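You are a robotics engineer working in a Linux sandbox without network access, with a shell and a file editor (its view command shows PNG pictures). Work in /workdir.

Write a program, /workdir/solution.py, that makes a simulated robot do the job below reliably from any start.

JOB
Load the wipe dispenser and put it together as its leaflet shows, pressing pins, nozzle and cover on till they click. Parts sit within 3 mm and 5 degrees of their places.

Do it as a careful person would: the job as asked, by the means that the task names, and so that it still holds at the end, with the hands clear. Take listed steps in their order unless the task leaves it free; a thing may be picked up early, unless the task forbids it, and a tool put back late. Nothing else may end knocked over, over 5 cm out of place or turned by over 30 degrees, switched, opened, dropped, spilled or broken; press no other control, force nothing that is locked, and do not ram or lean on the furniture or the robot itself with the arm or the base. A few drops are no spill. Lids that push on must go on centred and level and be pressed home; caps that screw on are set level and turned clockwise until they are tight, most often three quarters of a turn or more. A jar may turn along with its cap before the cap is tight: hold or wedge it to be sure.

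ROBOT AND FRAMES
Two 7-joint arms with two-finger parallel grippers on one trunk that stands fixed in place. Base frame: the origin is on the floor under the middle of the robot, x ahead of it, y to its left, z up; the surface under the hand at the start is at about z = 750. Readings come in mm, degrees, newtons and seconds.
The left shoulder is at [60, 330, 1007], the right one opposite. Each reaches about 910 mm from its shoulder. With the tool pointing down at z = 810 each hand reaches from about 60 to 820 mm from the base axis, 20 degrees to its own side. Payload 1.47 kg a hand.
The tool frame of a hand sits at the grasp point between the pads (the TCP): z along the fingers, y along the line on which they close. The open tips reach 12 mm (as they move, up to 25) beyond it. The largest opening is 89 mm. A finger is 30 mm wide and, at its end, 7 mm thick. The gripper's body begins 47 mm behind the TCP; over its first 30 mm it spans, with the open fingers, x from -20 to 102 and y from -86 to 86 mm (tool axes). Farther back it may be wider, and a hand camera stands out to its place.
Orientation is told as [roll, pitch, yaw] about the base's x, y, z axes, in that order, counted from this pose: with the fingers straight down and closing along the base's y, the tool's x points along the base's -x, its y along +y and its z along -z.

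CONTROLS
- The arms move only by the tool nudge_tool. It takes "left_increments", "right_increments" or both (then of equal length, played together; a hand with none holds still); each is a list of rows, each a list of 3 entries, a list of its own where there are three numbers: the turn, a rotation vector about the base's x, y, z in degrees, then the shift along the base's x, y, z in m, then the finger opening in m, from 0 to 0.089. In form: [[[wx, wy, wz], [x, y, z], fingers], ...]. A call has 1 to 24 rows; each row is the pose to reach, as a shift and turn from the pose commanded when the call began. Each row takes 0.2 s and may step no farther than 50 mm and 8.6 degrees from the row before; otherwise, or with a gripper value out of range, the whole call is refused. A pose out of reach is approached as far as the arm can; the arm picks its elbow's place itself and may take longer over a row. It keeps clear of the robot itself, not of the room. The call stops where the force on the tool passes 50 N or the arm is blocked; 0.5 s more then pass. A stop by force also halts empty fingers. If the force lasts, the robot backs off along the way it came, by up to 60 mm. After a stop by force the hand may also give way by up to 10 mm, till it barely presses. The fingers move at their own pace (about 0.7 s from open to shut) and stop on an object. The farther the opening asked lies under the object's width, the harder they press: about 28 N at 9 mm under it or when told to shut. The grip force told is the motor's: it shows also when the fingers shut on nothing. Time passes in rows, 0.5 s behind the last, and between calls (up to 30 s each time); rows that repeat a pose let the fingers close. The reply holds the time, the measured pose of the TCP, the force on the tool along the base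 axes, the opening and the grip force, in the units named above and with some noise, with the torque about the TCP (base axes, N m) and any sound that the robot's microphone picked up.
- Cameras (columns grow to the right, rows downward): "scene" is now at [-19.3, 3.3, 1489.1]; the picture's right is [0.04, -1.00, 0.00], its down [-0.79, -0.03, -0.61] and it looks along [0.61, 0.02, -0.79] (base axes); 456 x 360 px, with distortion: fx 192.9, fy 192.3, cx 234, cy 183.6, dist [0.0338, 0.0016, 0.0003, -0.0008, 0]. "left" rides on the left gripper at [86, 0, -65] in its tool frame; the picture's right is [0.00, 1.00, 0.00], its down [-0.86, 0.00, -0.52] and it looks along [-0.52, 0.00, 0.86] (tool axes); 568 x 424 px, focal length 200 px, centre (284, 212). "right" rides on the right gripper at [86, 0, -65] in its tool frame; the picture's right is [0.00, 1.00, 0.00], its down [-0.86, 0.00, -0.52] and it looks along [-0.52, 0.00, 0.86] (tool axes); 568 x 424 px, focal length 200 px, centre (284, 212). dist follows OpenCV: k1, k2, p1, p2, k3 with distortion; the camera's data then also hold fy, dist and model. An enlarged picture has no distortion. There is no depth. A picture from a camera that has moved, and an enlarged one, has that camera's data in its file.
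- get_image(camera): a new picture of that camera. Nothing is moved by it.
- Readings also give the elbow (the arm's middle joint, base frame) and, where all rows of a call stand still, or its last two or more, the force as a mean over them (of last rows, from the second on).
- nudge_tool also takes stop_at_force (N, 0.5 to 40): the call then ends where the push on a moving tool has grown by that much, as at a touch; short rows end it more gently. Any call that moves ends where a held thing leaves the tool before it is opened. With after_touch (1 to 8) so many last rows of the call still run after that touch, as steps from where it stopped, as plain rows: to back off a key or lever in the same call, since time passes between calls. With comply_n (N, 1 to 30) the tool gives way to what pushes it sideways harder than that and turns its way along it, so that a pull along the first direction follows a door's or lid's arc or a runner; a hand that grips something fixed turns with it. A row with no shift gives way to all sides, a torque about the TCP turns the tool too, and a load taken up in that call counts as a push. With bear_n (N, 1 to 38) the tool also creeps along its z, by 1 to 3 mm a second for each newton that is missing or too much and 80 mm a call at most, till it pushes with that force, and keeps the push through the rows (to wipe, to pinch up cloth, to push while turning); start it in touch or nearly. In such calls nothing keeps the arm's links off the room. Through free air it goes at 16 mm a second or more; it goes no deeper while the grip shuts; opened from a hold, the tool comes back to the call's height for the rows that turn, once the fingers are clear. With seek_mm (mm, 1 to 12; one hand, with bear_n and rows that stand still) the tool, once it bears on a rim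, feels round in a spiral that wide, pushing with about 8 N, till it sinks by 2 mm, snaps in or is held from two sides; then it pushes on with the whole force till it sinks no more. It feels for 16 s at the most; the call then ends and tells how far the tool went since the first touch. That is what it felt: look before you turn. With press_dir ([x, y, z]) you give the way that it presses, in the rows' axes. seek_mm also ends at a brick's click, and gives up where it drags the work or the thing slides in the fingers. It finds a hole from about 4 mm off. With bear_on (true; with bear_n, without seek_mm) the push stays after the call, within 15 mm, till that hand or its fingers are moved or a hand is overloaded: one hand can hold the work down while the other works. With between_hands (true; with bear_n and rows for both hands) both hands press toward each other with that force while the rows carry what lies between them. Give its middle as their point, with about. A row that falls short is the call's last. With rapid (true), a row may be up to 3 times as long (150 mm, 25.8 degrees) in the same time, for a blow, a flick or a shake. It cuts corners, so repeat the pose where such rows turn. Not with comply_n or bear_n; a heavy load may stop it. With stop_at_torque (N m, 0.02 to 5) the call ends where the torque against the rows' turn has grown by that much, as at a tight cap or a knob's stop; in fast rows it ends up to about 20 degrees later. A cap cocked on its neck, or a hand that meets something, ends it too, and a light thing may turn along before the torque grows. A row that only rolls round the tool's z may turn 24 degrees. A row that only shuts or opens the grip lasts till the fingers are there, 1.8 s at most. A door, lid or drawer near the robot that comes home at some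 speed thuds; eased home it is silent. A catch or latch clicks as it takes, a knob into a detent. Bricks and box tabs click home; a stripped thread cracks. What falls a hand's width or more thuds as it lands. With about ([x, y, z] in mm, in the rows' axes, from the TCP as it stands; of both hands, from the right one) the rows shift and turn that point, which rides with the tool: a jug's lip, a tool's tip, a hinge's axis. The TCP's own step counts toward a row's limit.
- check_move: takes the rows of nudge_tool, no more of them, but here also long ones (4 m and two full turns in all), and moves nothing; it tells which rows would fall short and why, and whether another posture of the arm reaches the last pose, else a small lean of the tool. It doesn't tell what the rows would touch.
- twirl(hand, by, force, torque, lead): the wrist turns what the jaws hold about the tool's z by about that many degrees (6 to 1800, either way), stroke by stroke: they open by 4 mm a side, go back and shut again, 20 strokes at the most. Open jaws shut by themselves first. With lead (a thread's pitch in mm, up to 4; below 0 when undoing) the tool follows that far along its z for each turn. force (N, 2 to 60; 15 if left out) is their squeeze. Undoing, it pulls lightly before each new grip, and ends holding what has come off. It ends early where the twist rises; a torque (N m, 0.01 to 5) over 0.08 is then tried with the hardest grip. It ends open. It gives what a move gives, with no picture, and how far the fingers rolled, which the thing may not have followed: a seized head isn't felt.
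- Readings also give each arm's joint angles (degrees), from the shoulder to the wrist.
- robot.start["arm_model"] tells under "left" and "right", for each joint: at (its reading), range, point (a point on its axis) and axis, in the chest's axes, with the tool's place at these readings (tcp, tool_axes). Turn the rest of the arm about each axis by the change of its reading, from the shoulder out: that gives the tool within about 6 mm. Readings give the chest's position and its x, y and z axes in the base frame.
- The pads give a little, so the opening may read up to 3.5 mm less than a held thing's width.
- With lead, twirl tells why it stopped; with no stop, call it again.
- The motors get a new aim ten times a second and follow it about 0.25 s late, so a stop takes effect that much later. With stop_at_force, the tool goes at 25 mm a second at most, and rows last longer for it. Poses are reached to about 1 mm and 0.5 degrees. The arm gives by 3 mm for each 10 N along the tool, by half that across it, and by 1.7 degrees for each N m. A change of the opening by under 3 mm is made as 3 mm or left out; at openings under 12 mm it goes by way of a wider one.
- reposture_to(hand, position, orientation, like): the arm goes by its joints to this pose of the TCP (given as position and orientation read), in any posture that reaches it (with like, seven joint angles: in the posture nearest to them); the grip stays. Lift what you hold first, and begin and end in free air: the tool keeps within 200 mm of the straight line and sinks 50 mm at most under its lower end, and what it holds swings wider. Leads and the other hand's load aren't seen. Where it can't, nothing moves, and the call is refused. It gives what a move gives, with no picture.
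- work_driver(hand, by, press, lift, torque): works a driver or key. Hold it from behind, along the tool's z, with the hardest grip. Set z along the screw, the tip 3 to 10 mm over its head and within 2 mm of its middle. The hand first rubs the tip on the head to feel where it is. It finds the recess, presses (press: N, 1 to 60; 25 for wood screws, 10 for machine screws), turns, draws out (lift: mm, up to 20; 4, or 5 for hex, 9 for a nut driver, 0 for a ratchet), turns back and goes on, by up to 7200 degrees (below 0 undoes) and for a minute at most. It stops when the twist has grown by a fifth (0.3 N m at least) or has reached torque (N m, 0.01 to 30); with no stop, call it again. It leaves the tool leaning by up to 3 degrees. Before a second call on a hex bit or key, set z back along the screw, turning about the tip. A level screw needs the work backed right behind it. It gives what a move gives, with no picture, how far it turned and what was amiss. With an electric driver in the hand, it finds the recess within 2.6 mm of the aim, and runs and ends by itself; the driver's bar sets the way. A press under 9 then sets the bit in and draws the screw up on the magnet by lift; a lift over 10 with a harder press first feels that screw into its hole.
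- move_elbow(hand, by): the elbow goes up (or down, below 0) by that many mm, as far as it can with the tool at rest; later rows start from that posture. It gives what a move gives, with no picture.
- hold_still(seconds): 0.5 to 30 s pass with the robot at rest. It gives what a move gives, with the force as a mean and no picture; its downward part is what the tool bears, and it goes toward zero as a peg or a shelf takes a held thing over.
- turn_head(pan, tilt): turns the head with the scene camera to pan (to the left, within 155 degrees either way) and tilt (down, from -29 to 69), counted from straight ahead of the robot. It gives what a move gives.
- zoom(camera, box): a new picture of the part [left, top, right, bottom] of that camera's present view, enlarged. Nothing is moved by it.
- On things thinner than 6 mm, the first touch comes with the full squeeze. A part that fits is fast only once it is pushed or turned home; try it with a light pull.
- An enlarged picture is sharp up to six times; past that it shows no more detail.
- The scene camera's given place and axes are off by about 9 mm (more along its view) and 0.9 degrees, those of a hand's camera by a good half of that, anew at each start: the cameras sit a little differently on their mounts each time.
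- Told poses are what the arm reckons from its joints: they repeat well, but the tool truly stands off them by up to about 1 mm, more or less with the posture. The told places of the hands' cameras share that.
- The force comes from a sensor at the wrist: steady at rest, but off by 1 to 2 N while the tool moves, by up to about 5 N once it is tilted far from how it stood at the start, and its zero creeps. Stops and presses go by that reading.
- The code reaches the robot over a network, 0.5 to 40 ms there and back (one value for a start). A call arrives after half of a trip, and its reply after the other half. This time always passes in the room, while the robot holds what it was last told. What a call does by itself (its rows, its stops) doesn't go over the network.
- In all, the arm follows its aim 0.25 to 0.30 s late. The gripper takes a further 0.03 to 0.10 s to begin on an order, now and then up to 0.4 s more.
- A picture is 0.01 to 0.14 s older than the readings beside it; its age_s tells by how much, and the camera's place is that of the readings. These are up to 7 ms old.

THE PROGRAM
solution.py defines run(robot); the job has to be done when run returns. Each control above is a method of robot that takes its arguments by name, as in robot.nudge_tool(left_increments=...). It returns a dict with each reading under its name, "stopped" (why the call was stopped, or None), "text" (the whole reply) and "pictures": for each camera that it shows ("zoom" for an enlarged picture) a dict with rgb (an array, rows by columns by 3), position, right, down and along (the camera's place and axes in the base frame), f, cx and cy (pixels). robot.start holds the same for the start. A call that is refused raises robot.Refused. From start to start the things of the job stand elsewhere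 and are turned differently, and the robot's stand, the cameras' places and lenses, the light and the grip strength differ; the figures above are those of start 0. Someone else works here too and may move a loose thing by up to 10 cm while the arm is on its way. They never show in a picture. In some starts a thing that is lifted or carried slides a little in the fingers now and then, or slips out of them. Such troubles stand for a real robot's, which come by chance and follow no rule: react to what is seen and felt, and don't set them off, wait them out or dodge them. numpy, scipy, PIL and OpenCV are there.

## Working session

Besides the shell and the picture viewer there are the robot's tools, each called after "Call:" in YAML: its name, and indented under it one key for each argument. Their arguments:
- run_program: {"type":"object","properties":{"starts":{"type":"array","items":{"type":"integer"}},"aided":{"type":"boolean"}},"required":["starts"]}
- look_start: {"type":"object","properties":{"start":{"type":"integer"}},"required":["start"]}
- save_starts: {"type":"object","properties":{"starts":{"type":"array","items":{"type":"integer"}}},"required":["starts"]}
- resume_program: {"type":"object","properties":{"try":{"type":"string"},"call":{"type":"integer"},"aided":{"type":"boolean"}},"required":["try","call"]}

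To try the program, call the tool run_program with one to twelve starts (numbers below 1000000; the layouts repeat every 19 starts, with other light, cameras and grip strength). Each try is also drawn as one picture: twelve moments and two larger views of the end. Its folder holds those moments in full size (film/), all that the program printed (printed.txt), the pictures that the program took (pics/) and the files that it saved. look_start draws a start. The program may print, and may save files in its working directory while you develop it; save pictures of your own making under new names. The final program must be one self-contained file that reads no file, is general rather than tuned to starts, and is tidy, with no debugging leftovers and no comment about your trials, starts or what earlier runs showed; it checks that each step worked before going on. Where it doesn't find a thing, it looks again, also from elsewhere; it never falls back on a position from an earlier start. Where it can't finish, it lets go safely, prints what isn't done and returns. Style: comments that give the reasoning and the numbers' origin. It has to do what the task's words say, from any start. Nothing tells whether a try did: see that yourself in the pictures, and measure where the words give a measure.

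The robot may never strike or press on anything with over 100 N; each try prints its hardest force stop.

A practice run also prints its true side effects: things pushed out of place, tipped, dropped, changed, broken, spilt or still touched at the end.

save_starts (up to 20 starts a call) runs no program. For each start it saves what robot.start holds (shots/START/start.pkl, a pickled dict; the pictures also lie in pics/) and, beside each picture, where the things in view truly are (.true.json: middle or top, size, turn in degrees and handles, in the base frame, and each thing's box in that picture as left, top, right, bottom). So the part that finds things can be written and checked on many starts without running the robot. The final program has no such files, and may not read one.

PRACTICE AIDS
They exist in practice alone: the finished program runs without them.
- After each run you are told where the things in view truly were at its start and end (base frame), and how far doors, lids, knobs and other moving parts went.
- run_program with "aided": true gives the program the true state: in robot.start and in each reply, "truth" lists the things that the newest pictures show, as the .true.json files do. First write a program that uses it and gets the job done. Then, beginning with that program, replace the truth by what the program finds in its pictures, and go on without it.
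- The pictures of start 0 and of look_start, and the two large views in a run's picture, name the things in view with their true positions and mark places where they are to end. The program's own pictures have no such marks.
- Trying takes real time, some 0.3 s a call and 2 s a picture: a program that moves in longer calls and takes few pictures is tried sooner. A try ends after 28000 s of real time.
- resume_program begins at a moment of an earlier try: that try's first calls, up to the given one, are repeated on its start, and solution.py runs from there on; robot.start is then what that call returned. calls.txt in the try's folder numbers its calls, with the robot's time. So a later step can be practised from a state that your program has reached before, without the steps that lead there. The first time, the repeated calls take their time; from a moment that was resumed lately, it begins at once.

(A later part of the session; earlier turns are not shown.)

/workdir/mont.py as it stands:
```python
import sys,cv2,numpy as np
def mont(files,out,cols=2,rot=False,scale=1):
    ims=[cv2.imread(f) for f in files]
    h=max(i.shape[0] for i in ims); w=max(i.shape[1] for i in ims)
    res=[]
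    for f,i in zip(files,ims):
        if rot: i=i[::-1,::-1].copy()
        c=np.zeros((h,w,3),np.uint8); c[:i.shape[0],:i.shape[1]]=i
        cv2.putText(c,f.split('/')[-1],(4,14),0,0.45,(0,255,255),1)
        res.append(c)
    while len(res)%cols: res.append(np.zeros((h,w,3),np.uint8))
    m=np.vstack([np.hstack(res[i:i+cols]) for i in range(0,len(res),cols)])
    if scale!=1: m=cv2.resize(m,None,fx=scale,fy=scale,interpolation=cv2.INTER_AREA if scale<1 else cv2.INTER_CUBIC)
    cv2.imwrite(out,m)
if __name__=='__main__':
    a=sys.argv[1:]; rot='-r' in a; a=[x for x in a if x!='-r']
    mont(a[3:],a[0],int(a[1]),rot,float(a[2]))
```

View /workdir/pics/m1.png

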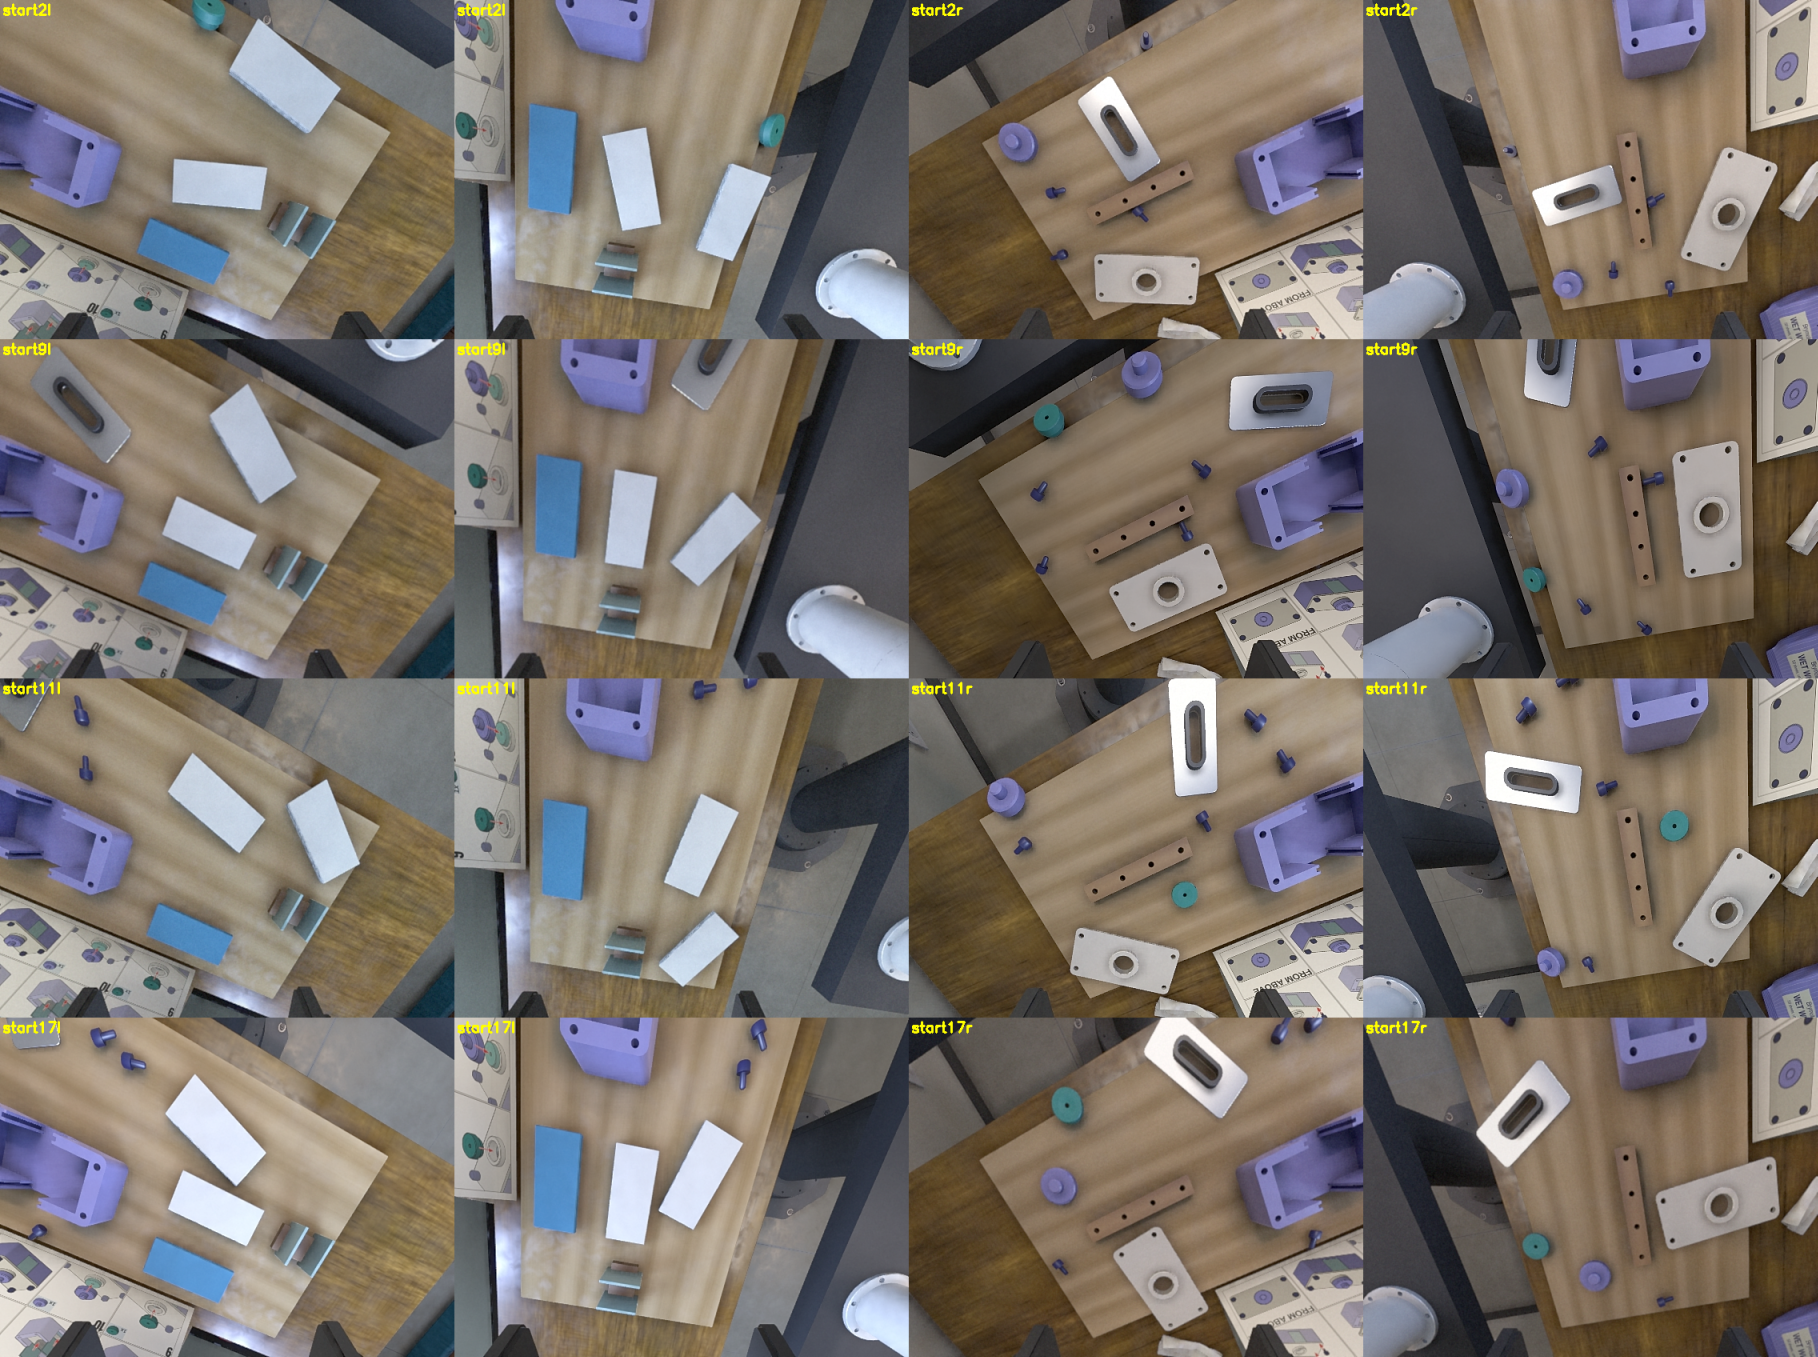

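```bash
cd /workdir; grep -E '\. r' runs/013_start17/log.txt | cut -c1-260; grep -E 'case' runs/013_start17/log.txt | tail -6; grep -E '\. r' runs/013_start18/log.txt | tail -4| cut -c1-200; ls runs/013_start17/film; python3 mont.py pics/m1.png 2 1 runs/013_start17/film/*1[01]*.png
```

```text
   2      . r 0 reposture [350.0 -350.2 1039.9 | 0.0 0.1 -59.8] F [0.  0.3 0.5] w 88.9 0.1 q [-2, -37, -1, 138, -1, 80, -123] 
  21      . r 15  [514.2 26.4 966.9 | -0.1 -25.2 -25.1] F [ 0.16  0.57 -0.14] w 88.9 0.1 q [22, 16, 27, 102, -37, 61, -89] 
  23      . r 8  [539.3 38.3 968.6 | -0.3 -22.1 -69.8] F [-0.26 -0.23 -0.24] w 88.9 0.1 q [33, 37, 20, 67, -31, 90, -56] 
  25      . r 10  [526.2 -56.5 957.0 | 0.1 12.2 -110.3] F [0.   0.46 0.24] w 88.9 0.0 q [7, 8, 21, 112, 6, 51, -45] 
  27      . r 9  [454.0 -46.2 930.4 | 0.2 28.0 -149.9] F [0.13 0.51 0.2 ] w 88.9 0.1 q [12, -9, 25, 144, 1, 16, 6] 
  29      . r 11  [418.0 45.7 905.4 | 0.1 40.1 165.2] F [ 0.69  0.13 -0.14] w 88.9 0.0 q [19, 12, 42, 123, -62, 55, 115] 
  31      . r 13  [567.1 -14.6 969.0 | 0.2 -21.8 125.2] F [-0.09  0.56  0.69] w 88.9 0.1 q [-8, 35, 45, 81, -3, 74, 87] 
  33      . r 22  [558.0 -181.6 1036.1 | -6.4 11.6 -64.1] F [-0.3  0.7  0.3] w 88.9 0.0 q [-43, 43, 84, 83, -30, 95, -78] 
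  34      . r 7  [549.2 -219.9 1050.4 | -0.1 12.2 -24.9] F [-0.07  0.19  0.21] w 88.9 0.1 q [-48, 48, 93, 83, -37, 102, -115] 
  36      . r 12  [472.8 -259.8 1050.3 | -0.1 12.0 -99.9] F [-0.02  0.63  0.52] w 88.9 0.1 q [-96, 41, 119, 118, -26, 77, -48] 
  38      . r 8  [383.9 -327.2 1047.0 | 2.3 2.4 -70.6] F [0.  0.3 0.4] w 88.9 0.0 q [-108, 58, 134, 130, -36, 93, -71] stopped in row 6 (right hand): the arm was blocked (forearm on something outside); the commanded pose is now t
  22 case 25 -25 [551.3 10.1 756.6 | -0.7 0.0 -89.6] 0.98
  24 case 70 -22 [550.2 8.7 756.3 | -0.4 0.5 -89.5] 0.89
  26 case 110 12 [550.1 11.4 756.0 | 0.1 0.7 -89.5] 0.99
  28 case 150 28 [551.5 10.7 755.8 | 0.5 0.1 -89.6] 0.98
  30 case 195 40 [551.9 8.4 756.5 | 0.5 -0.4 -89.5] 0.99
  32 case 235 -22 [547.1 12.3 756.7 | 0.4 -0.4 -89.5] 0.94
  33      . r 22  [607.8 -232.3 1035.1 | -6.4 11.6 -63.9] F [ 0.4 -0.4 -0.2] w 88.8 0.0 q [-34, 41, 67, 70, -26, 98, -90] 
  34      . r 7  [599.2 -270.4 1050.2 | -0.1 12.3 -25.2] F [ 0.31 -0.19  0.51] w 88.8 0.0 q [-39, 44, 75, 69, -32, 103, -128] 
  36      . r 12  [522.6 -309.5 1050.8 | 0.2 11.8 -99.9] F [-0.03  0.3  -0.02] w 88.8 0.1 q [-101, 21, 109, 110, -9, 73, -70] 
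  38      . r 8  [349.9 -349.8 1039.7 | -0.0 0.1 -60.1] F [-0.2   0.11  0.35] w 88.8 0.0 q [-122, 55, 140, 135, -31, 92, -89] 
00_0s.png
01_8s.png
02_14s.png
03_21s.png
04_30s.png
05_35s.png
06_41s.png
07_47s.png
08_53s.png
09_63s.png
10_68s.png
11_70s.png
```

View /workdir/runs/013_start17/film.png

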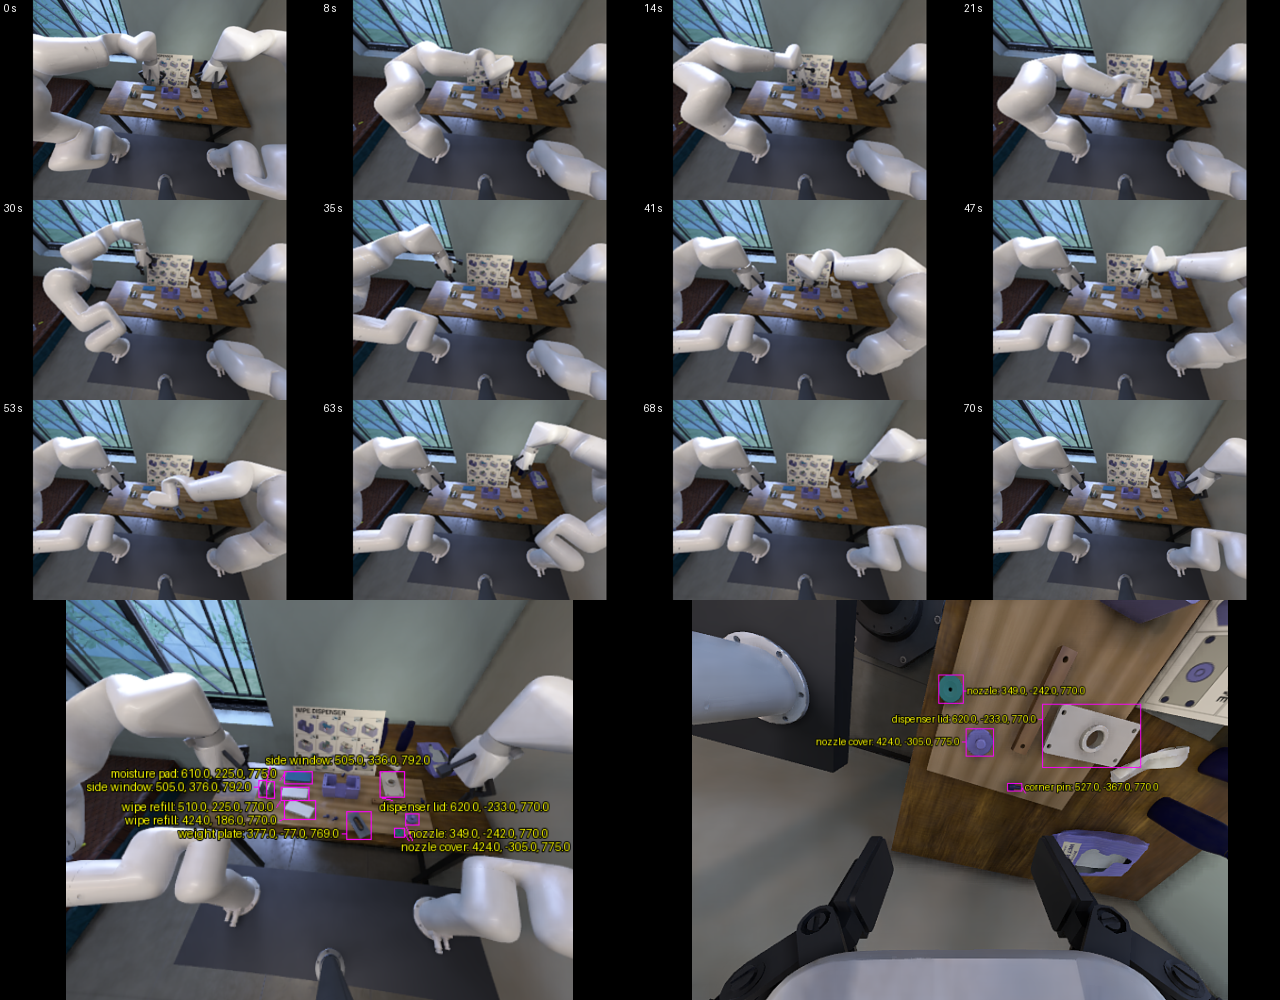

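```bash
cd /workdir; ls; wc -l src/*.py *.py; cat build.py dev_head.py; cat src/a_base.py src/b_shapes.py
```

```text
build.py
cal0.py
cal1.py
cal_l0.npy
cal_r0.npy
col.py
dev_head.py
kin0.py
lib.py
lib0.py
mont.py
pics
pk.py
runs
shots
solution.py
src
start0
t1.py
vw.py
x_survey.py
    77 src/a_base.py
   226 src/b_shapes.py
   224 src/c_vision.py
   167 src/d_arm.py
   137 src/e_scene.py
    10 build.py
    24 cal0.py
    24 cal1.py
    28 col.py
    20 dev_head.py
    37 kin0.py
   855 lib.py
    43 lib0.py
    17 mont.py
    38 pk.py
   886 solution.py
    33 t1.py
    36 vw.py
    29 x_survey.py
  2911 total
import sys,glob
mode=sys.argv[1] if len(sys.argv)>1 else 'dev'
src='\n\n'.join(open(f).read().strip('\n')+'\n' for f in sorted(glob.glob('src/*.py')))
if mode=='final':
    out=''.join(l for l in src.splitlines(True) if '#DEV' not in l)
else:
    out=src+'\n\n'+open('dev_head.py').read()
    for f in sys.argv[2:]: out+='\n\n'+open(f).read()
open('solution.py' if mode!='lib' else 'lib.py','w').write(out)
print(len(out.splitlines()),'lines')
import pickle, time, sys, traceback
SHOTS=[]; TRUTH={}; T0=time.time(); VERBOSE=True
def fmt(T): return '[%s | %s]'%(' '.join('%.1f'%v for v in T[:3,3]),' '.join('%.1f'%v for v in Rotation.from_matrix(T[:3,:3]).as_euler('xyz',degrees=True)))
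NCALL=[0]; LOG=open('log.txt','w') if __name__!='lib' else sys.stdout
def log(*a):
    print('%4d'%NCALL[0],*[fmt(x) if isinstance(x,np.ndarray) and x.shape==(4,4) else (np.round(x,2) if isinstance(x,(float,np.ndarray)) else x) for x in a],flush=True,file=LOG)
def trace(arm,n,opt):
    NCALL[0]+=1
    if VERBOSE or arm.stopped:
        extra=[l for l in arm.text.split('\n') if 'sound' in l.lower() or 'heard' in l.lower() or 'click' in l.lower()]
        log('     .',arm.side[0],n,opt or '',arm.tool@DOWN,'F',arm.force,'w',arm.opening,arm.squeeze,'q',arm.joints.round().astype(int).tolist(),(arm.stopped or '')[:110],*extra)
def keep(shot,reply):
    NCALL[0]+=1
    p=reply['pictures']['zoom']
    shot.n=len(SHOTS)
    SHOTS.append(dict(jpg=cv2.imencode('.png',p['rgb'])[1],f=p['f'],cx=p['cx'],cy=p['cy'],side=shot.arm.side,tool=shot.tool,opening=shot.arm.opening,mount=shot.arm.mount,truth=reply.get('truth'),call=NCALL[0],marks=[],screens=[(s.name,T) for s,T in shot.screens]))
    if reply.get('truth'): TRUTH['last']=reply['truth']
def mark(shot,shape,T,q=None):
    if hasattr(shot,'n'): SHOTS[shot.n]['marks'].append((shape.name,T,q)); SHOTS[shot.n]['mount']=shot.arm.mount
def dump(extra=None): pickle.dump(dict(shots=SHOTS,extra=extra),open('shots.pkl','wb'))
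"""Loads and assembles the wipe dispenser in the order of its leaflet:
pad, two refills, weight plate, two windows, lid, four pins, nozzle, cover.

Every part goes through the same cycle: find it by colour, fit its model to the
edges in enlarged pictures, plan a grasp that is free at both ends, measure how
it lies in the hand, set it in by touch, and look whether it sits.
Units are mm, degrees and N; poses are 4x4 matrices in the base frame.
"""
import itertools
from functools import cached_property, lru_cache

import cv2
import numpy as np
from scipy.spatial import ConvexHull
from scipy.spatial.transform import Rotation


class Retry(Exception):
    """A step went wrong in a way that a fresh look and a new try may mend."""


# ---------------------------------------------------------------- poses

UP = np.array([0.0, 0.0, 1.0])


def pose(at=(0, 0, 0), roll=0, pitch=0, yaw=0):
    out = np.eye(4)
    out[:3, :3] = Rotation.from_euler('xyz', [roll, pitch, yaw], degrees=True).as_matrix()
    out[:3, 3] = at
    return out


def apply(T, points):
    return np.asarray(points, float) @ T[:3, :3].T + T[:3, 3]


def inverse(T):
    out = np.eye(4)
    out[:3, :3] = T[:3, :3].T
    out[:3, 3] = -T[:3, 3] @ T[:3, :3]
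    return out


def moved(T, shift=(0, 0, 0), turn=(0, 0, 0)):
    """T shifted along, and turned in place about, the base's axes (turn: rotation vector)."""
    out = T.copy()
    out[:3, :3] = Rotation.from_rotvec(np.radians(turn)).as_matrix() @ T[:3, :3]
    out[:3, 3] += shift
    return out


def offset(A, B):
    """The shift and turn for which moved(A, shift, turn) is B."""
    turn = Rotation.from_matrix(B[:3, :3] @ A[:3, :3].T).as_rotvec(degrees=True)
    return B[:3, 3] - A[:3, 3], turn


def raised(T, height):
    return moved(T, height * UP)


def norm(v):
    return float(np.linalg.norm(v))


def angle(u, v):
    return float(np.degrees(np.arccos(np.clip(np.dot(u, v) / norm(u) / norm(v), -1, 1))))


def heading(v):
    return float(np.degrees(np.arctan2(v[1], v[0])))


DOWN = pose(pitch=180)  # the tool's axes at the told orientation [0, 0, 0]


# ---------------------------------------------------------------- shapes

def outline(length, width, radius=0.0, at=(0, 0), z=0.0):
    """Corners of a level rounded rectangle, counter-clockwise; a circle at the largest radius."""
    points = []
    for k, (sx, sy) in enumerate(((1, 1), (-1, 1), (-1, -1), (1, -1))):
        for a in np.radians(90 * k + np.linspace(0, 90, 11 if radius else 1)):
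            points.append((at[0] + sx * (length / 2 - radius) + radius * np.cos(a),
                           at[1] + sy * (width / 2 - radius) + radius * np.sin(a), z))
    points = np.array(points)
    return points[np.linalg.norm(points - np.roll(points, 1, 0), axis=1) > 1e-6]


def circle(diameter, z, at=(0, 0)):
    return outline(diameter, diameter, diameter / 2, at, z)


def along_edge(a, b, spacing):
    """Evenly spread samples of the edge a-b: points, directions and the length of each."""
    length = norm(b - a)
    n = int(np.ceil(length / spacing))
    return (a + np.outer((np.arange(n) + 0.5) / n, b - a),
            np.tile((b - a) / length, (n, 1)), np.full(n, length / n))


class Block:
    """An upright prism with rounded corners; foot and top are chamfers as (inward, upward)."""

    def __init__(self, length, width, low, high, radius=0.0, at=(0, 0), foot=(0, 0), top=(0, 0)):
        self.centre = np.array([at[0], at[1], (low + high) / 2])
        self.half = np.array([length, width, high - low]) / 2
        self.radius = radius
        self.levels = {(foot[0], low), (0, low + foot[1]), (0, high - top[1]), (top[0], high)}

    @cached_property
    def hull(self):
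        return ConvexHull(np.vstack([
            outline(*(2 * self.half[:2] - 2 * inset), max(self.radius - inset, 0), self.centre, z)
            for inset, z in sorted(self.levels)]))

    @cached_property
    def planes(self):
        return np.unique(self.hull.equations.round(6), axis=0)

    def edges(self, spacing):
        """Samples of all edges, each with the normals of the two faces that meet there."""
        hull = self.hull
        for i, (corners, others) in enumerate(zip(hull.simplices, hull.neighbors)):
            for k, j in enumerate(others):
                n0, n1 = hull.equations[i, :3], hull.equations[j, :3]
                if i < j and n0 @ n1 < 0.9999:
                    p, t, w = along_edge(*hull.points[np.delete(corners, k)], spacing)
                    yield p, t, w, np.tile(n0, (len(p), 1)), np.tile(n1, (len(p), 1))

    def distance(self, points):
        """Signed distance of points from the block, leaving the chamfers aside."""
        q = np.abs(points - self.centre) - self.half
        a, b = q[..., 0] + self.radius, q[..., 1] + self.radius
        side = (np.hypot(np.maximum(a, 0), np.maximum(b, 0))
                + np.minimum(np.maximum(a, b), 0) - self.radius)
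        return (np.hypot(np.maximum(side, 0), np.maximum(q[..., 2], 0))
                + np.minimum(np.maximum(side, q[..., 2]), 0))

    def crossing(self, eye, points, grow):
        """Where the rays from eye (0) through points (1) enter the block; inf if they miss."""
        normals, d = self.planes[:, :3], self.planes[:, 3] - grow
        rate = (points - eye) @ normals.T
        rate[np.abs(rate) < 1e-9] = 1e-9
        t = -(normals @ eye + d) / rate
        enter = np.where(rate < 0, t, 0).max(1)
        return np.where(enter < np.where(rate > 0, t, np.inf).min(1), enter, np.inf)

    def skin(self, spacing):
        """Points all over the faces of the block's box."""
        axes = [np.linspace(-h, h, int(np.ceil(2 * h / spacing)) + 1) for h in self.half]
        grid = np.stack(np.meshgrid(*axes), -1).reshape(-1, 3)
        return self.centre + grid[(np.abs(grid) > self.half - 1e-6).any(1)]


def disc(diameter, low, high, **chamfers):
    return Block(diameter, diameter, low, high, diameter / 2, **chamfers)


class Shape:
    """A rigid thing made of blocks, with its origin under its middle and x along its length.

    tint: its colour as (log R/G, log B/G).  rims: outlines on upward faces that show as
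    edges, such as holes."""

    def __init__(self, name, blocks, tint=None, rims=(), round_=False, outlined=True):
        self.name, self.blocks, self.tint, self.rims = name, blocks, tint, rims
        self.round, self.outlined = round_, outlined
        low = np.min([b.centre - b.half for b in blocks], 0)
        high = np.max([b.centre + b.half for b in blocks], 0)
        self.middle, self.size = (low + high) / 2, high - low
        self.span = norm(self.size) / 2

    @cached_property
    def samples(self):
        """Points, directions, lengths and face normals of the edges, and which are rims."""
        spacing = self.span / 30
        rows = [e for b in self.blocks for e in b.edges(spacing)] if self.outlined else []
        count = sum(len(e[0]) for e in rows)
        for rim in self.rims:
            for a, b in zip(rim, np.roll(rim, -1, 0)):
                p, t, w = along_edge(a, b, spacing)
                rows.append((p, t, w, np.tile(UP, (len(p), 1)), np.tile(-UP, (len(p), 1))))
        columns = [np.concatenate(c) for c in zip(*rows)]
        return (*columns, np.arange(len(columns[0])) >= count)

    @cached_property
    def corners(self):
        return np.vstack([b.hull.points for b in self.blocks])

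    @cached_property
    def skin(self):
        return np.vstack([b.skin(self.span / 5) for b in self.blocks])

    def distance(self, T, points):
        local = apply(inverse(T), points)
        return np.min([b.distance(local) for b in self.blocks], 0)

    def crossing(self, T, eye, points, grow):
        back = inverse(T)
        eye, points = apply(back, eye), apply(back, points)
        return np.min([b.crossing(eye, points, grow) for b in self.blocks], 0)


# The kit. Sizes and tints were measured in enlarged pictures of a calibrated hand camera.
SIGNS = ((1, 1), (1, -1), (-1, 1), (-1, -1))
HOLES = [(75 * sx, 29 * sy) for sx, sy in SIGNS]
CASE_FLOOR, CASE_TOP, LID_TOP, COLLAR_TOP = 12, 72, 78, 88  # over the case's underside
GROOVE = 36.5  # from the case's middle to that of a window's groove


def wall_rim(side):
    """The top face of one half of the case: an end wall and two stubs with their grooves."""
    outer = outline(168, 84, 10, z=CASE_TOP)
    outer = outer[outer[:, 0] > 0]
    stub = [(24, 42), (24, 38.8), (28, 38.8), (28, 34.2), (24, 34.2), (24, 31), (66, 31)]
    inner = [(x, y, CASE_TOP) for x, y in stub + [(x, -y) for x, y in stub[::-1]]]
    return np.vstack([outer[np.argsort(np.arctan2(outer[:, 1], outer[:, 0]))], inner]) * (side, 1, 1)


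CASE = Shape('case', [Block(168, 84, 0, CASE_FLOOR, 10)]
             + [Block(18, 84, 0, CASE_TOP, 8.9, (75 * s, 0)) for s in (1, -1)]
             + [Block(51, 11, 0, CASE_TOP, 0, (49.5 * sx, 36.5 * sy)) for sx, sy in SIGNS],
             (-0.02, 0.47), [wall_rim(1), wall_rim(-1)] + [circle(7.6, CASE_TOP, h) for h in HOLES],
             outlined=False)
PAD = Shape('moisture pad', [Block(127, 57, 0, 10, 1.5, foot=(1, 1), top=(1, 1))], (-0.70, 0.45))
REFILL = Shape('wipe refill', [Block(124, 56, 0, 16)], (-0.06, 0.10))
PLATE = Shape('weight plate', [Block(124, 56, 0, 2, 6), Block(68, 24, 2, 14, 12)], (-0.07, 0.14),
              [outline(68, 24, 12, z=14), outline(58, 14, 7, z=14)])
WINDOW = Shape('side window', [Block(55, 4, 0, 59, 0.7, foot=(0.6, 0.6), top=(0.6, 0.6))],
               (-0.19, 0.06))
LID = Shape('lid', [Block(168, 84, 6, 12, 10), disc(48, 12, 22, top=(1, 1))]
            + [Block(8, 61, 0, 6, 0, (61.5 * s, 0), foot=(2.5, 3)) for s in (1, -1)],
            (0.03, -0.01), [circle(8.4, 12, h) for h in HOLES])
# A pin stands on its tip: 16 mm of shank under 11 mm of head.
PIN = Shape('corner pin', [disc(7.2, 0, 16, foot=(1.2, 1.8)), disc(16, 16, 27, top=(1.3, 2))],
            (0.0, 0.65), round_=True)
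NOZZLE = Shape('nozzle', [disc(31, 0, 8, foot=(1.5, 1.5)), disc(38, 8, 17, top=(1, 1))],
               (-0.81, 0.04), [circle(6, 17)], round_=True)
COVER = Shape('nozzle cover', [disc(48, 0, 14, top=(2, 2)), disc(18, 14, 26, top=(2, 2))],
              (0.01, 0.49), round_=True)

# Fixtures of the parts board, in its frame: origin in the middle of its top, x as the case's.
BOARD_THICKNESS = 12
BOARD = Shape('board', [Block(800, 320, -BOARD_THICKNESS, 0)], (0.2, -0.28))
CASE_ON_BOARD = pose((0, 45, 0))
RACK = Shape('pin rack', [Block(160, 26, 0, 17)], (0.25, -0.3),
             [circle(8, 17, (x, 0)) for x in (-67.5, -22.5, 22.5, 67.5)], outlined=False)
RACK_ON_BOARD = pose((225, -5, 0))
WINDOWS_ON_BOARD = [pose((x, 0, 0), yaw=90) for x in (-326, -366)]
STANDS = Shape('stands', [Block(72, 40, 0, 12, 0, (-346, 0)), Block(100, 46, 0, 8, 0, (-215, 105))])
# The leaflet leans back by 20 degrees from a line 10 mm behind the board.
LEAFLET = Shape('leaflet', [Block(420, 100, 0, 285, 0, (0, 50))])
LEAFLET_ON_BOARD = pose((-40, 168, -BOARD_THICKNESS), roll=-20)
# Kept out of: the packs and bottles behind the board, and the walls to either side.
CLUTTER = Shape('clutter', [Block(1600, 300, -20, 70, 0, (0, 345)), Block(1600, 300, -20, 260, 0, (0, 450)),
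                            Block(200, 2000, -800, 1200, 0, (720, 0)),
                            Block(200, 2000, -800, 1200, 0, (-760, 0))])
TABLE_TOP = 750
TABLE = Shape('table', [Block(3000, 3000, -100, 0)])
SHOULDER = Shape('shoulder', [disc(170, -400, 120)])


def tip_reach(opening):
    """How far the fingertips lie beyond the TCP: they swing on 55 mm links (felt on the board)."""
    return np.sqrt(55 ** 2 - (opening / 2 - 9) ** 2) - 29.7


@lru_cache(maxsize=None)
def fingers(opening):
    """The moving parts of the gripper in the tool frame, as the other hand's camera shows them."""
    tip, y = tip_reach(opening), opening / 2
    blocks = []
    for s in (1, -1):
        for length, inner, outer, low, high in ((30, 0, 7, -40, 0), (16, 7, 14, -45, -8),
                                                (29, 3, 19, -58, -40), (14, 14, 32, -70, -50),
                                                (14, 30, 52 - max(y - 30, 0) * 0.7, -86, -62)):
            blocks.append(Block(length, outer - inner, tip + low, tip + high, 0,
                                (0, s * (y + (inner + outer) / 2))))
    return Shape('fingers', blocks)


# Palm, its upper part, the box on its back, camera, camera stalk, flange and wrist.
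PALM = Shape('palm', [Block(48, 104, -85, -47, 0, (4, 0)), Block(68, 104, -155, -85, 0, (1, 0)),
                      Block(26, 30, -122, -78, 0, (-44, 0)), Block(35, 26, -102, -65, 0, (90, 0)),
                      Block(45, 12, -130, -88, 0, (55, 0)), Block(80, 80, -290, -155)])


@lru_cache(maxsize=None)
def finger_points(opening):
    blocks = fingers(opening).blocks
    points = np.vstack([b.skin(5 if i % 5 < 2 else 10) for i, b in enumerate(blocks)])
    # The pads' corners are rounded by 3 mm.
    corner = (np.abs(points[:, 0]) > 14.9) & (points[:, 2] > tip_reach(opening) - 0.1)
    points[corner] -= 0.9 * np.column_stack(
        [np.sign(points[corner, 0]), np.zeros(corner.sum()), np.ones(corner.sum())])
    return points


PALM_POINTS = np.vstack([b.skin(20 if b.centre[2] < -110 else 10) for b in PALM.blocks])
```

```bash
cd /workdir; cat src/c_vision.py
```

```text
# ---------------------------------------------------------------- pictures and model fits

PICTURE = np.array([568, 424])
MOUNT = pose((86, 0, -65), roll=-31.15, yaw=90)  # a hand camera (right, down, along) as told
SHADE = 0.35  # weight of brightness beside tint: shadows change the former, hardly the latter


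def colours(rgb):
    """Per pixel (log R/G, log B/G, weighted log brightness); +4 calms the grain in the dark."""
    x = rgb.astype(np.float32) + 4
    return np.dstack([np.log(x[..., 0] / x[..., 1]), np.log(x[..., 2] / x[..., 1]),
                      SHADE * np.log(x.mean(2))])


def pick_pixels(image, uv):
    """Interpolated values at picture coordinates, which count from the picture's corner."""
    uv = (uv - 0.5).astype(np.float32)
    return cv2.remap(image, uv[..., 0], uv[..., 1], cv2.INTER_LINEAR,
                     borderMode=cv2.BORDER_REPLICATE)


class Shot:
    """One picture of a hand camera; `screens` are the (shape, pose) pairs that may hide things.

    The camera's place is reckoned from the told tool pose, so that what is measured in
    the picture shares the small errors of the poses to which the arm is then sent."""

    def __init__(self, picture, arm, screens=()):
        self.rgb = cv2.GaussianBlur(picture['rgb'].astype(np.float32), (0, 0), 0.7)
        self.f, self.centre = picture['f'], np.array([picture['cx'], picture['cy']])
        self.arm, self.tool, self.screens = arm, arm.tool, list(screens)

    @property
    def camera(self):
        return self.tool @ self.arm.mount

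    @cached_property
    def colours(self):
        return colours(self.rgb)

    def project(self, points):
        local = apply(inverse(self.camera), points)
        depth = np.maximum(local[..., 2], 1.0)
        return self.centre + self.f * local[..., :2] / depth[..., None], depth

    def inside(self, uv, border=4):
        return ((uv > border) & (uv < np.array(self.rgb.shape[1::-1]) - border)).all(-1)

    def hidden(self, points, others=(), grow=1.0):
        out = np.zeros(len(points), bool)
        for shape, T in [*self.screens, *others]:
            out |= shape.crossing(T, self.camera[:3, 3], points, grow) < 1
        return out


class Edges:
    """The edges that a shape at a pose should show in a shot: its outline and its rims."""

    def __init__(self, shot, shape, T, others=()):
        self.shot, self.shape = shot, shape
        p, t, length, n0, n1, rim = shape.samples
        eye = shot.camera[:3, 3]
        sight = apply(inverse(T), eye) - p
        f0, f1 = (n0 * sight).sum(1), (n1 * sight).sum(1)
        keep = np.flatnonzero(np.where(rim, f0 > 0.2 * np.linalg.norm(sight, axis=1), f0 * f1 < 0))
        keep = keep[shot.inside(shot.project(apply(T, p[keep]))[0])]
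        world = apply(T, p[keep])
        own = shape.crossing(T, eye, world, -0.1)
        keep = keep[np.where(rim[keep], own > 1, np.isinf(own)) & ~shot.hidden(world, others)]
        self.local, self.rim, self.length = p[keep], rim[keep], length[keep]
        self.world = apply(T, self.local)
        self.uv, depth = shot.project(self.world)
        self.scale = shot.f / depth  # pixels per mm
        way = shot.project(apply(T, self.local + 0.5 * t[keep]))[0] - self.uv
        self.length = self.length * np.linalg.norm(way, axis=1) / (0.5 * self.scale)
        normal = way[:, ::-1] * (1, -1) / (np.linalg.norm(way, axis=1, keepdims=True) + 1e-9)
        outward = np.abs(f1[keep, None]) * n0[keep] + np.abs(f0[keep, None]) * n1[keep]
        outward /= np.linalg.norm(outward, axis=1, keepdims=True) + 1e-9
        out = shot.project(apply(T, self.local + 0.5 * outward))[0] - self.uv
        self.normal = normal * np.where((normal * out).sum(1) < 0, -1, 1)[:, None]

    def strength(self, inner, outer):
        """How much a step from colour inner to outer looks like one of these edges.

        An outline has the part's tint on its inner side; a rim is any step in brightness."""
        rim = self.rim.reshape((-1,) + (1,) * (inner.ndim - 2))
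        off_in, off_out = (np.linalg.norm(c[..., :2] - self.shape.tint, axis=-1) for c in (inner, outer))
        slack = 0.12 + 0.4 * norm(self.shape.tint)
        gate = np.clip(2 - off_in / slack, 0.1, 1) * np.clip(1 + (off_out - off_in) / 0.08, 0.1, 1)
        step = np.linalg.norm(outer - inner, axis=-1)
        return np.where(rim, step, step * gate)

    def search(self, reach):
        """For each sample the way (pixels along its normal) to the edge, and that edge's strength."""
        wide = np.maximum(reach * self.scale, 2.0)
        steps = np.arange(-int(wide.max()) - 4, int(wide.max()) + 5, dtype=float)
        uv = self.uv[:, None] + steps[:, None] * self.normal[:, None]
        aside = 1.2 * self.normal[:, None, ::-1] * (1, -1)
        rgb = sum(pick_pixels(self.shot.rgb, uv + k * aside) for k in (-1, 0, 1)) / 3
        c = colours(rgb)
        strength = self.strength(c[:, :-4], c[:, 4:])
        place = steps[2:-2]
        best = np.argmax(np.sqrt(strength) * np.exp(-0.5 * (place / wide[:, None]) ** 2)
                         * (np.abs(place) <= wide[:, None]), 1)
        # Logarithms draw a blurred edge toward its dark side, so its exact place is
        # taken from the plain colour step, by a parabola through the steepest slope.
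        rows = np.arange(len(best))
        way = rgb[rows, best + 4] - rgb[rows, best]
        slope = np.einsum('ijk,ik->ij', rgb[:, 3:-1] - rgb[:, 1:-3], way)
        near = np.clip(best[:, None] + np.arange(-1, 2), 1, len(place) - 2)
        peak = near[rows, np.argmax(slope[rows[:, None], near], 1)]
        a, b, d = (slope[rows, peak + k] for k in (-1, 0, 1))
        fine = np.clip(0.5 * (a - d) / np.minimum(a - 2 * b + d, -1e-6), -1, 1)
        return place[peak] + fine, strength[rows, best]

    def sensitivity(self, origin):
        """Pixels along the normals per mm of shift and per degree of turn about origin."""
        R = self.shot.camera[:3, :3]
        ray = (self.uv - self.shot.centre) / self.shot.f
        push = (np.column_stack([self.normal, -(self.normal * ray).sum(1)]) @ R.T) * self.scale[:, None]
        return np.hstack([push, np.radians(np.cross(self.world - origin, push))])

    def best_shift(self, reach):
        """The shift across the view, up to reach, that lays the most samples on edges."""
        scale = float(np.median(self.scale))
        stride = max(scale * reach / 14, 1.0)
        soft = cv2.GaussianBlur(self.shot.colours, (0, 0), 0.7 * stride)
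        line = np.arange(-reach * scale, reach * scale + 1, stride)
        grid = np.stack(np.meshgrid(line, line), -1).reshape(-1, 2)
        uv, step = self.uv[:, None] + grid, (1 + stride) * self.normal[:, None]
        strength = self.strength(pick_pixels(soft, uv - step), pick_pixels(soft, uv + step))
        best = grid[np.argmax(self.length @ np.sqrt(np.minimum(strength, 0.4)))]
        return self.shot.camera[:3, :2] @ best / scale


EDGE_MIN = 0.035  # colour steps under this are grain or the pattern of the wood
FREE = (30, 30, 30, 30, 30, 30)  # how far a pose may be off: mm along, degrees about x, y, z


def weigh(edges, gap, strength, reach):
    """Weights that mute faint edges and those much farther off than the search expects."""
    tolerance = np.maximum(0.35 * reach * edges.scale, 0.7)
    return (edges.length * np.clip(strength / EDGE_MIN - 0.7, 0, 1)
            / (1 + (gap / tolerance) ** 2) ** 2 / tolerance ** 2)


def fit(shape, T, shots, slack=FREE, others=(), reach=3.0, shift=0.0, axes=np.eye(3)):
    """Moves the pose T till the shape's edges lie on those in the shots.

    slack tells, along and about `axes`, how far T may be off; reach is the first search
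    width at the edges, after a coarse shift of up to `shift`. Returns the pose and the
    share of the visible edges that then lie on a real one."""
    first = T
    frame = np.kron(np.eye(2), axes)
    prior = frame @ np.diag(0.3 / np.square(np.array(slack, float))) @ frame.T
    if shift:
        edges = Edges(shots[0], shape, T, others)
        if len(edges.uv) < 8:
            return T, 0.0
        way = edges.best_shift(shift)
        sight = apply(T, shape.middle) - shots[0].camera[:3, 3]
        if slack[2] < 3 and axes[2, 2] > 0.99:  # a thing of known height slides along the view
            way -= sight * way[2] / sight[2]
        first = T = moved(T, way)
    for width in np.geomspace(reach, 0.6, 8):
        origin = apply(T, shape.middle)
        gone = np.r_[origin - apply(first, shape.middle), offset(first, T)[1]]
        H, g = prior.copy(), -prior @ gone
        if shape.round:  # its spin can't be seen
            H[3:, 3:] += 10 * np.outer(T[:3, 2], T[:3, 2])
        for shot in shots:
            edges = Edges(shot, shape, T, others)
            if len(edges.uv) >= 8:
                gap, strength = edges.search(width)
                J, w = edges.sensitivity(origin), weigh(edges, gap, strength, width)
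                H += J.T @ (w[:, None] * J)
                g += J.T @ (w * gap)
        step = np.linalg.solve(H, g)
        T = moved(T, turn=step[3:])
        T[:3, 3] += origin + step[:3] - apply(T, shape.middle)
    return T, min(support(shape, T, shot, others) for shot in shots)


def support(shape, T, shot, others=()):
    """The share of the shape's visible edges that the shot shows within 0.4 mm (or 1 pixel)."""
    edges = Edges(shot, shape, T, others)
    if edges.length.sum() < 1.2 * shape.span:  # too little of it is in sight to tell
        return 0.0
    gap, strength = edges.search(0.8)
    good = (np.abs(gap) < np.maximum(0.4 * edges.scale, 1.0)) & (strength > EDGE_MIN)
    return float(edges.length[good].sum() / edges.length.sum())


def calibrate(arm, views):
    """Finds how the camera sits on its mount from (shot, pose of the case fitted in it) pairs.

    With the right mount all views agree on one upright pose of the case. Returns that pose
    and the remaining scatter in mm."""
    marks = []
    for shot, T in views:
        edges = Edges(shot, CASE, T)
        gap, strength = edges.search(0.6)
        marks.append((shot, edges, edges.uv + gap[:, None] * edges.normal,
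                      np.sqrt(weigh(edges, gap, strength, 0.6))))
    start = arm.mount
    mean = np.mean([T[:3, 3] for _, T in views], 0)
    yaw = heading(views[0][1][:3, 0])

    def misses(x):
        arm.mount = start @ moved(np.eye(4), x[:3], x[3:6])
        case = pose(mean + x[6:9], yaw=yaw + x[9])
        return np.concatenate([w * ((shot.project(apply(case, e.local))[0] - uv) * e.normal).sum(1)
                               for shot, e, uv, w in marks] + [x[:3] / 5, x[3:6] * 2])

    x = np.zeros(10)
    for _ in range(4):
        r = misses(x)
        J = np.transpose([(misses(x + 1e-3 * d) - r) / 1e-3 for d in np.eye(10)])
        x -= np.linalg.lstsq(J, r, rcond=None)[0]
    r = misses(x)
    scatter = np.sqrt(r @ r / sum((w * e.scale) @ (w * e.scale) for _, e, _, w in marks))
    return pose(mean + x[6:9], yaw=yaw + x[9]), float(scatter)
```

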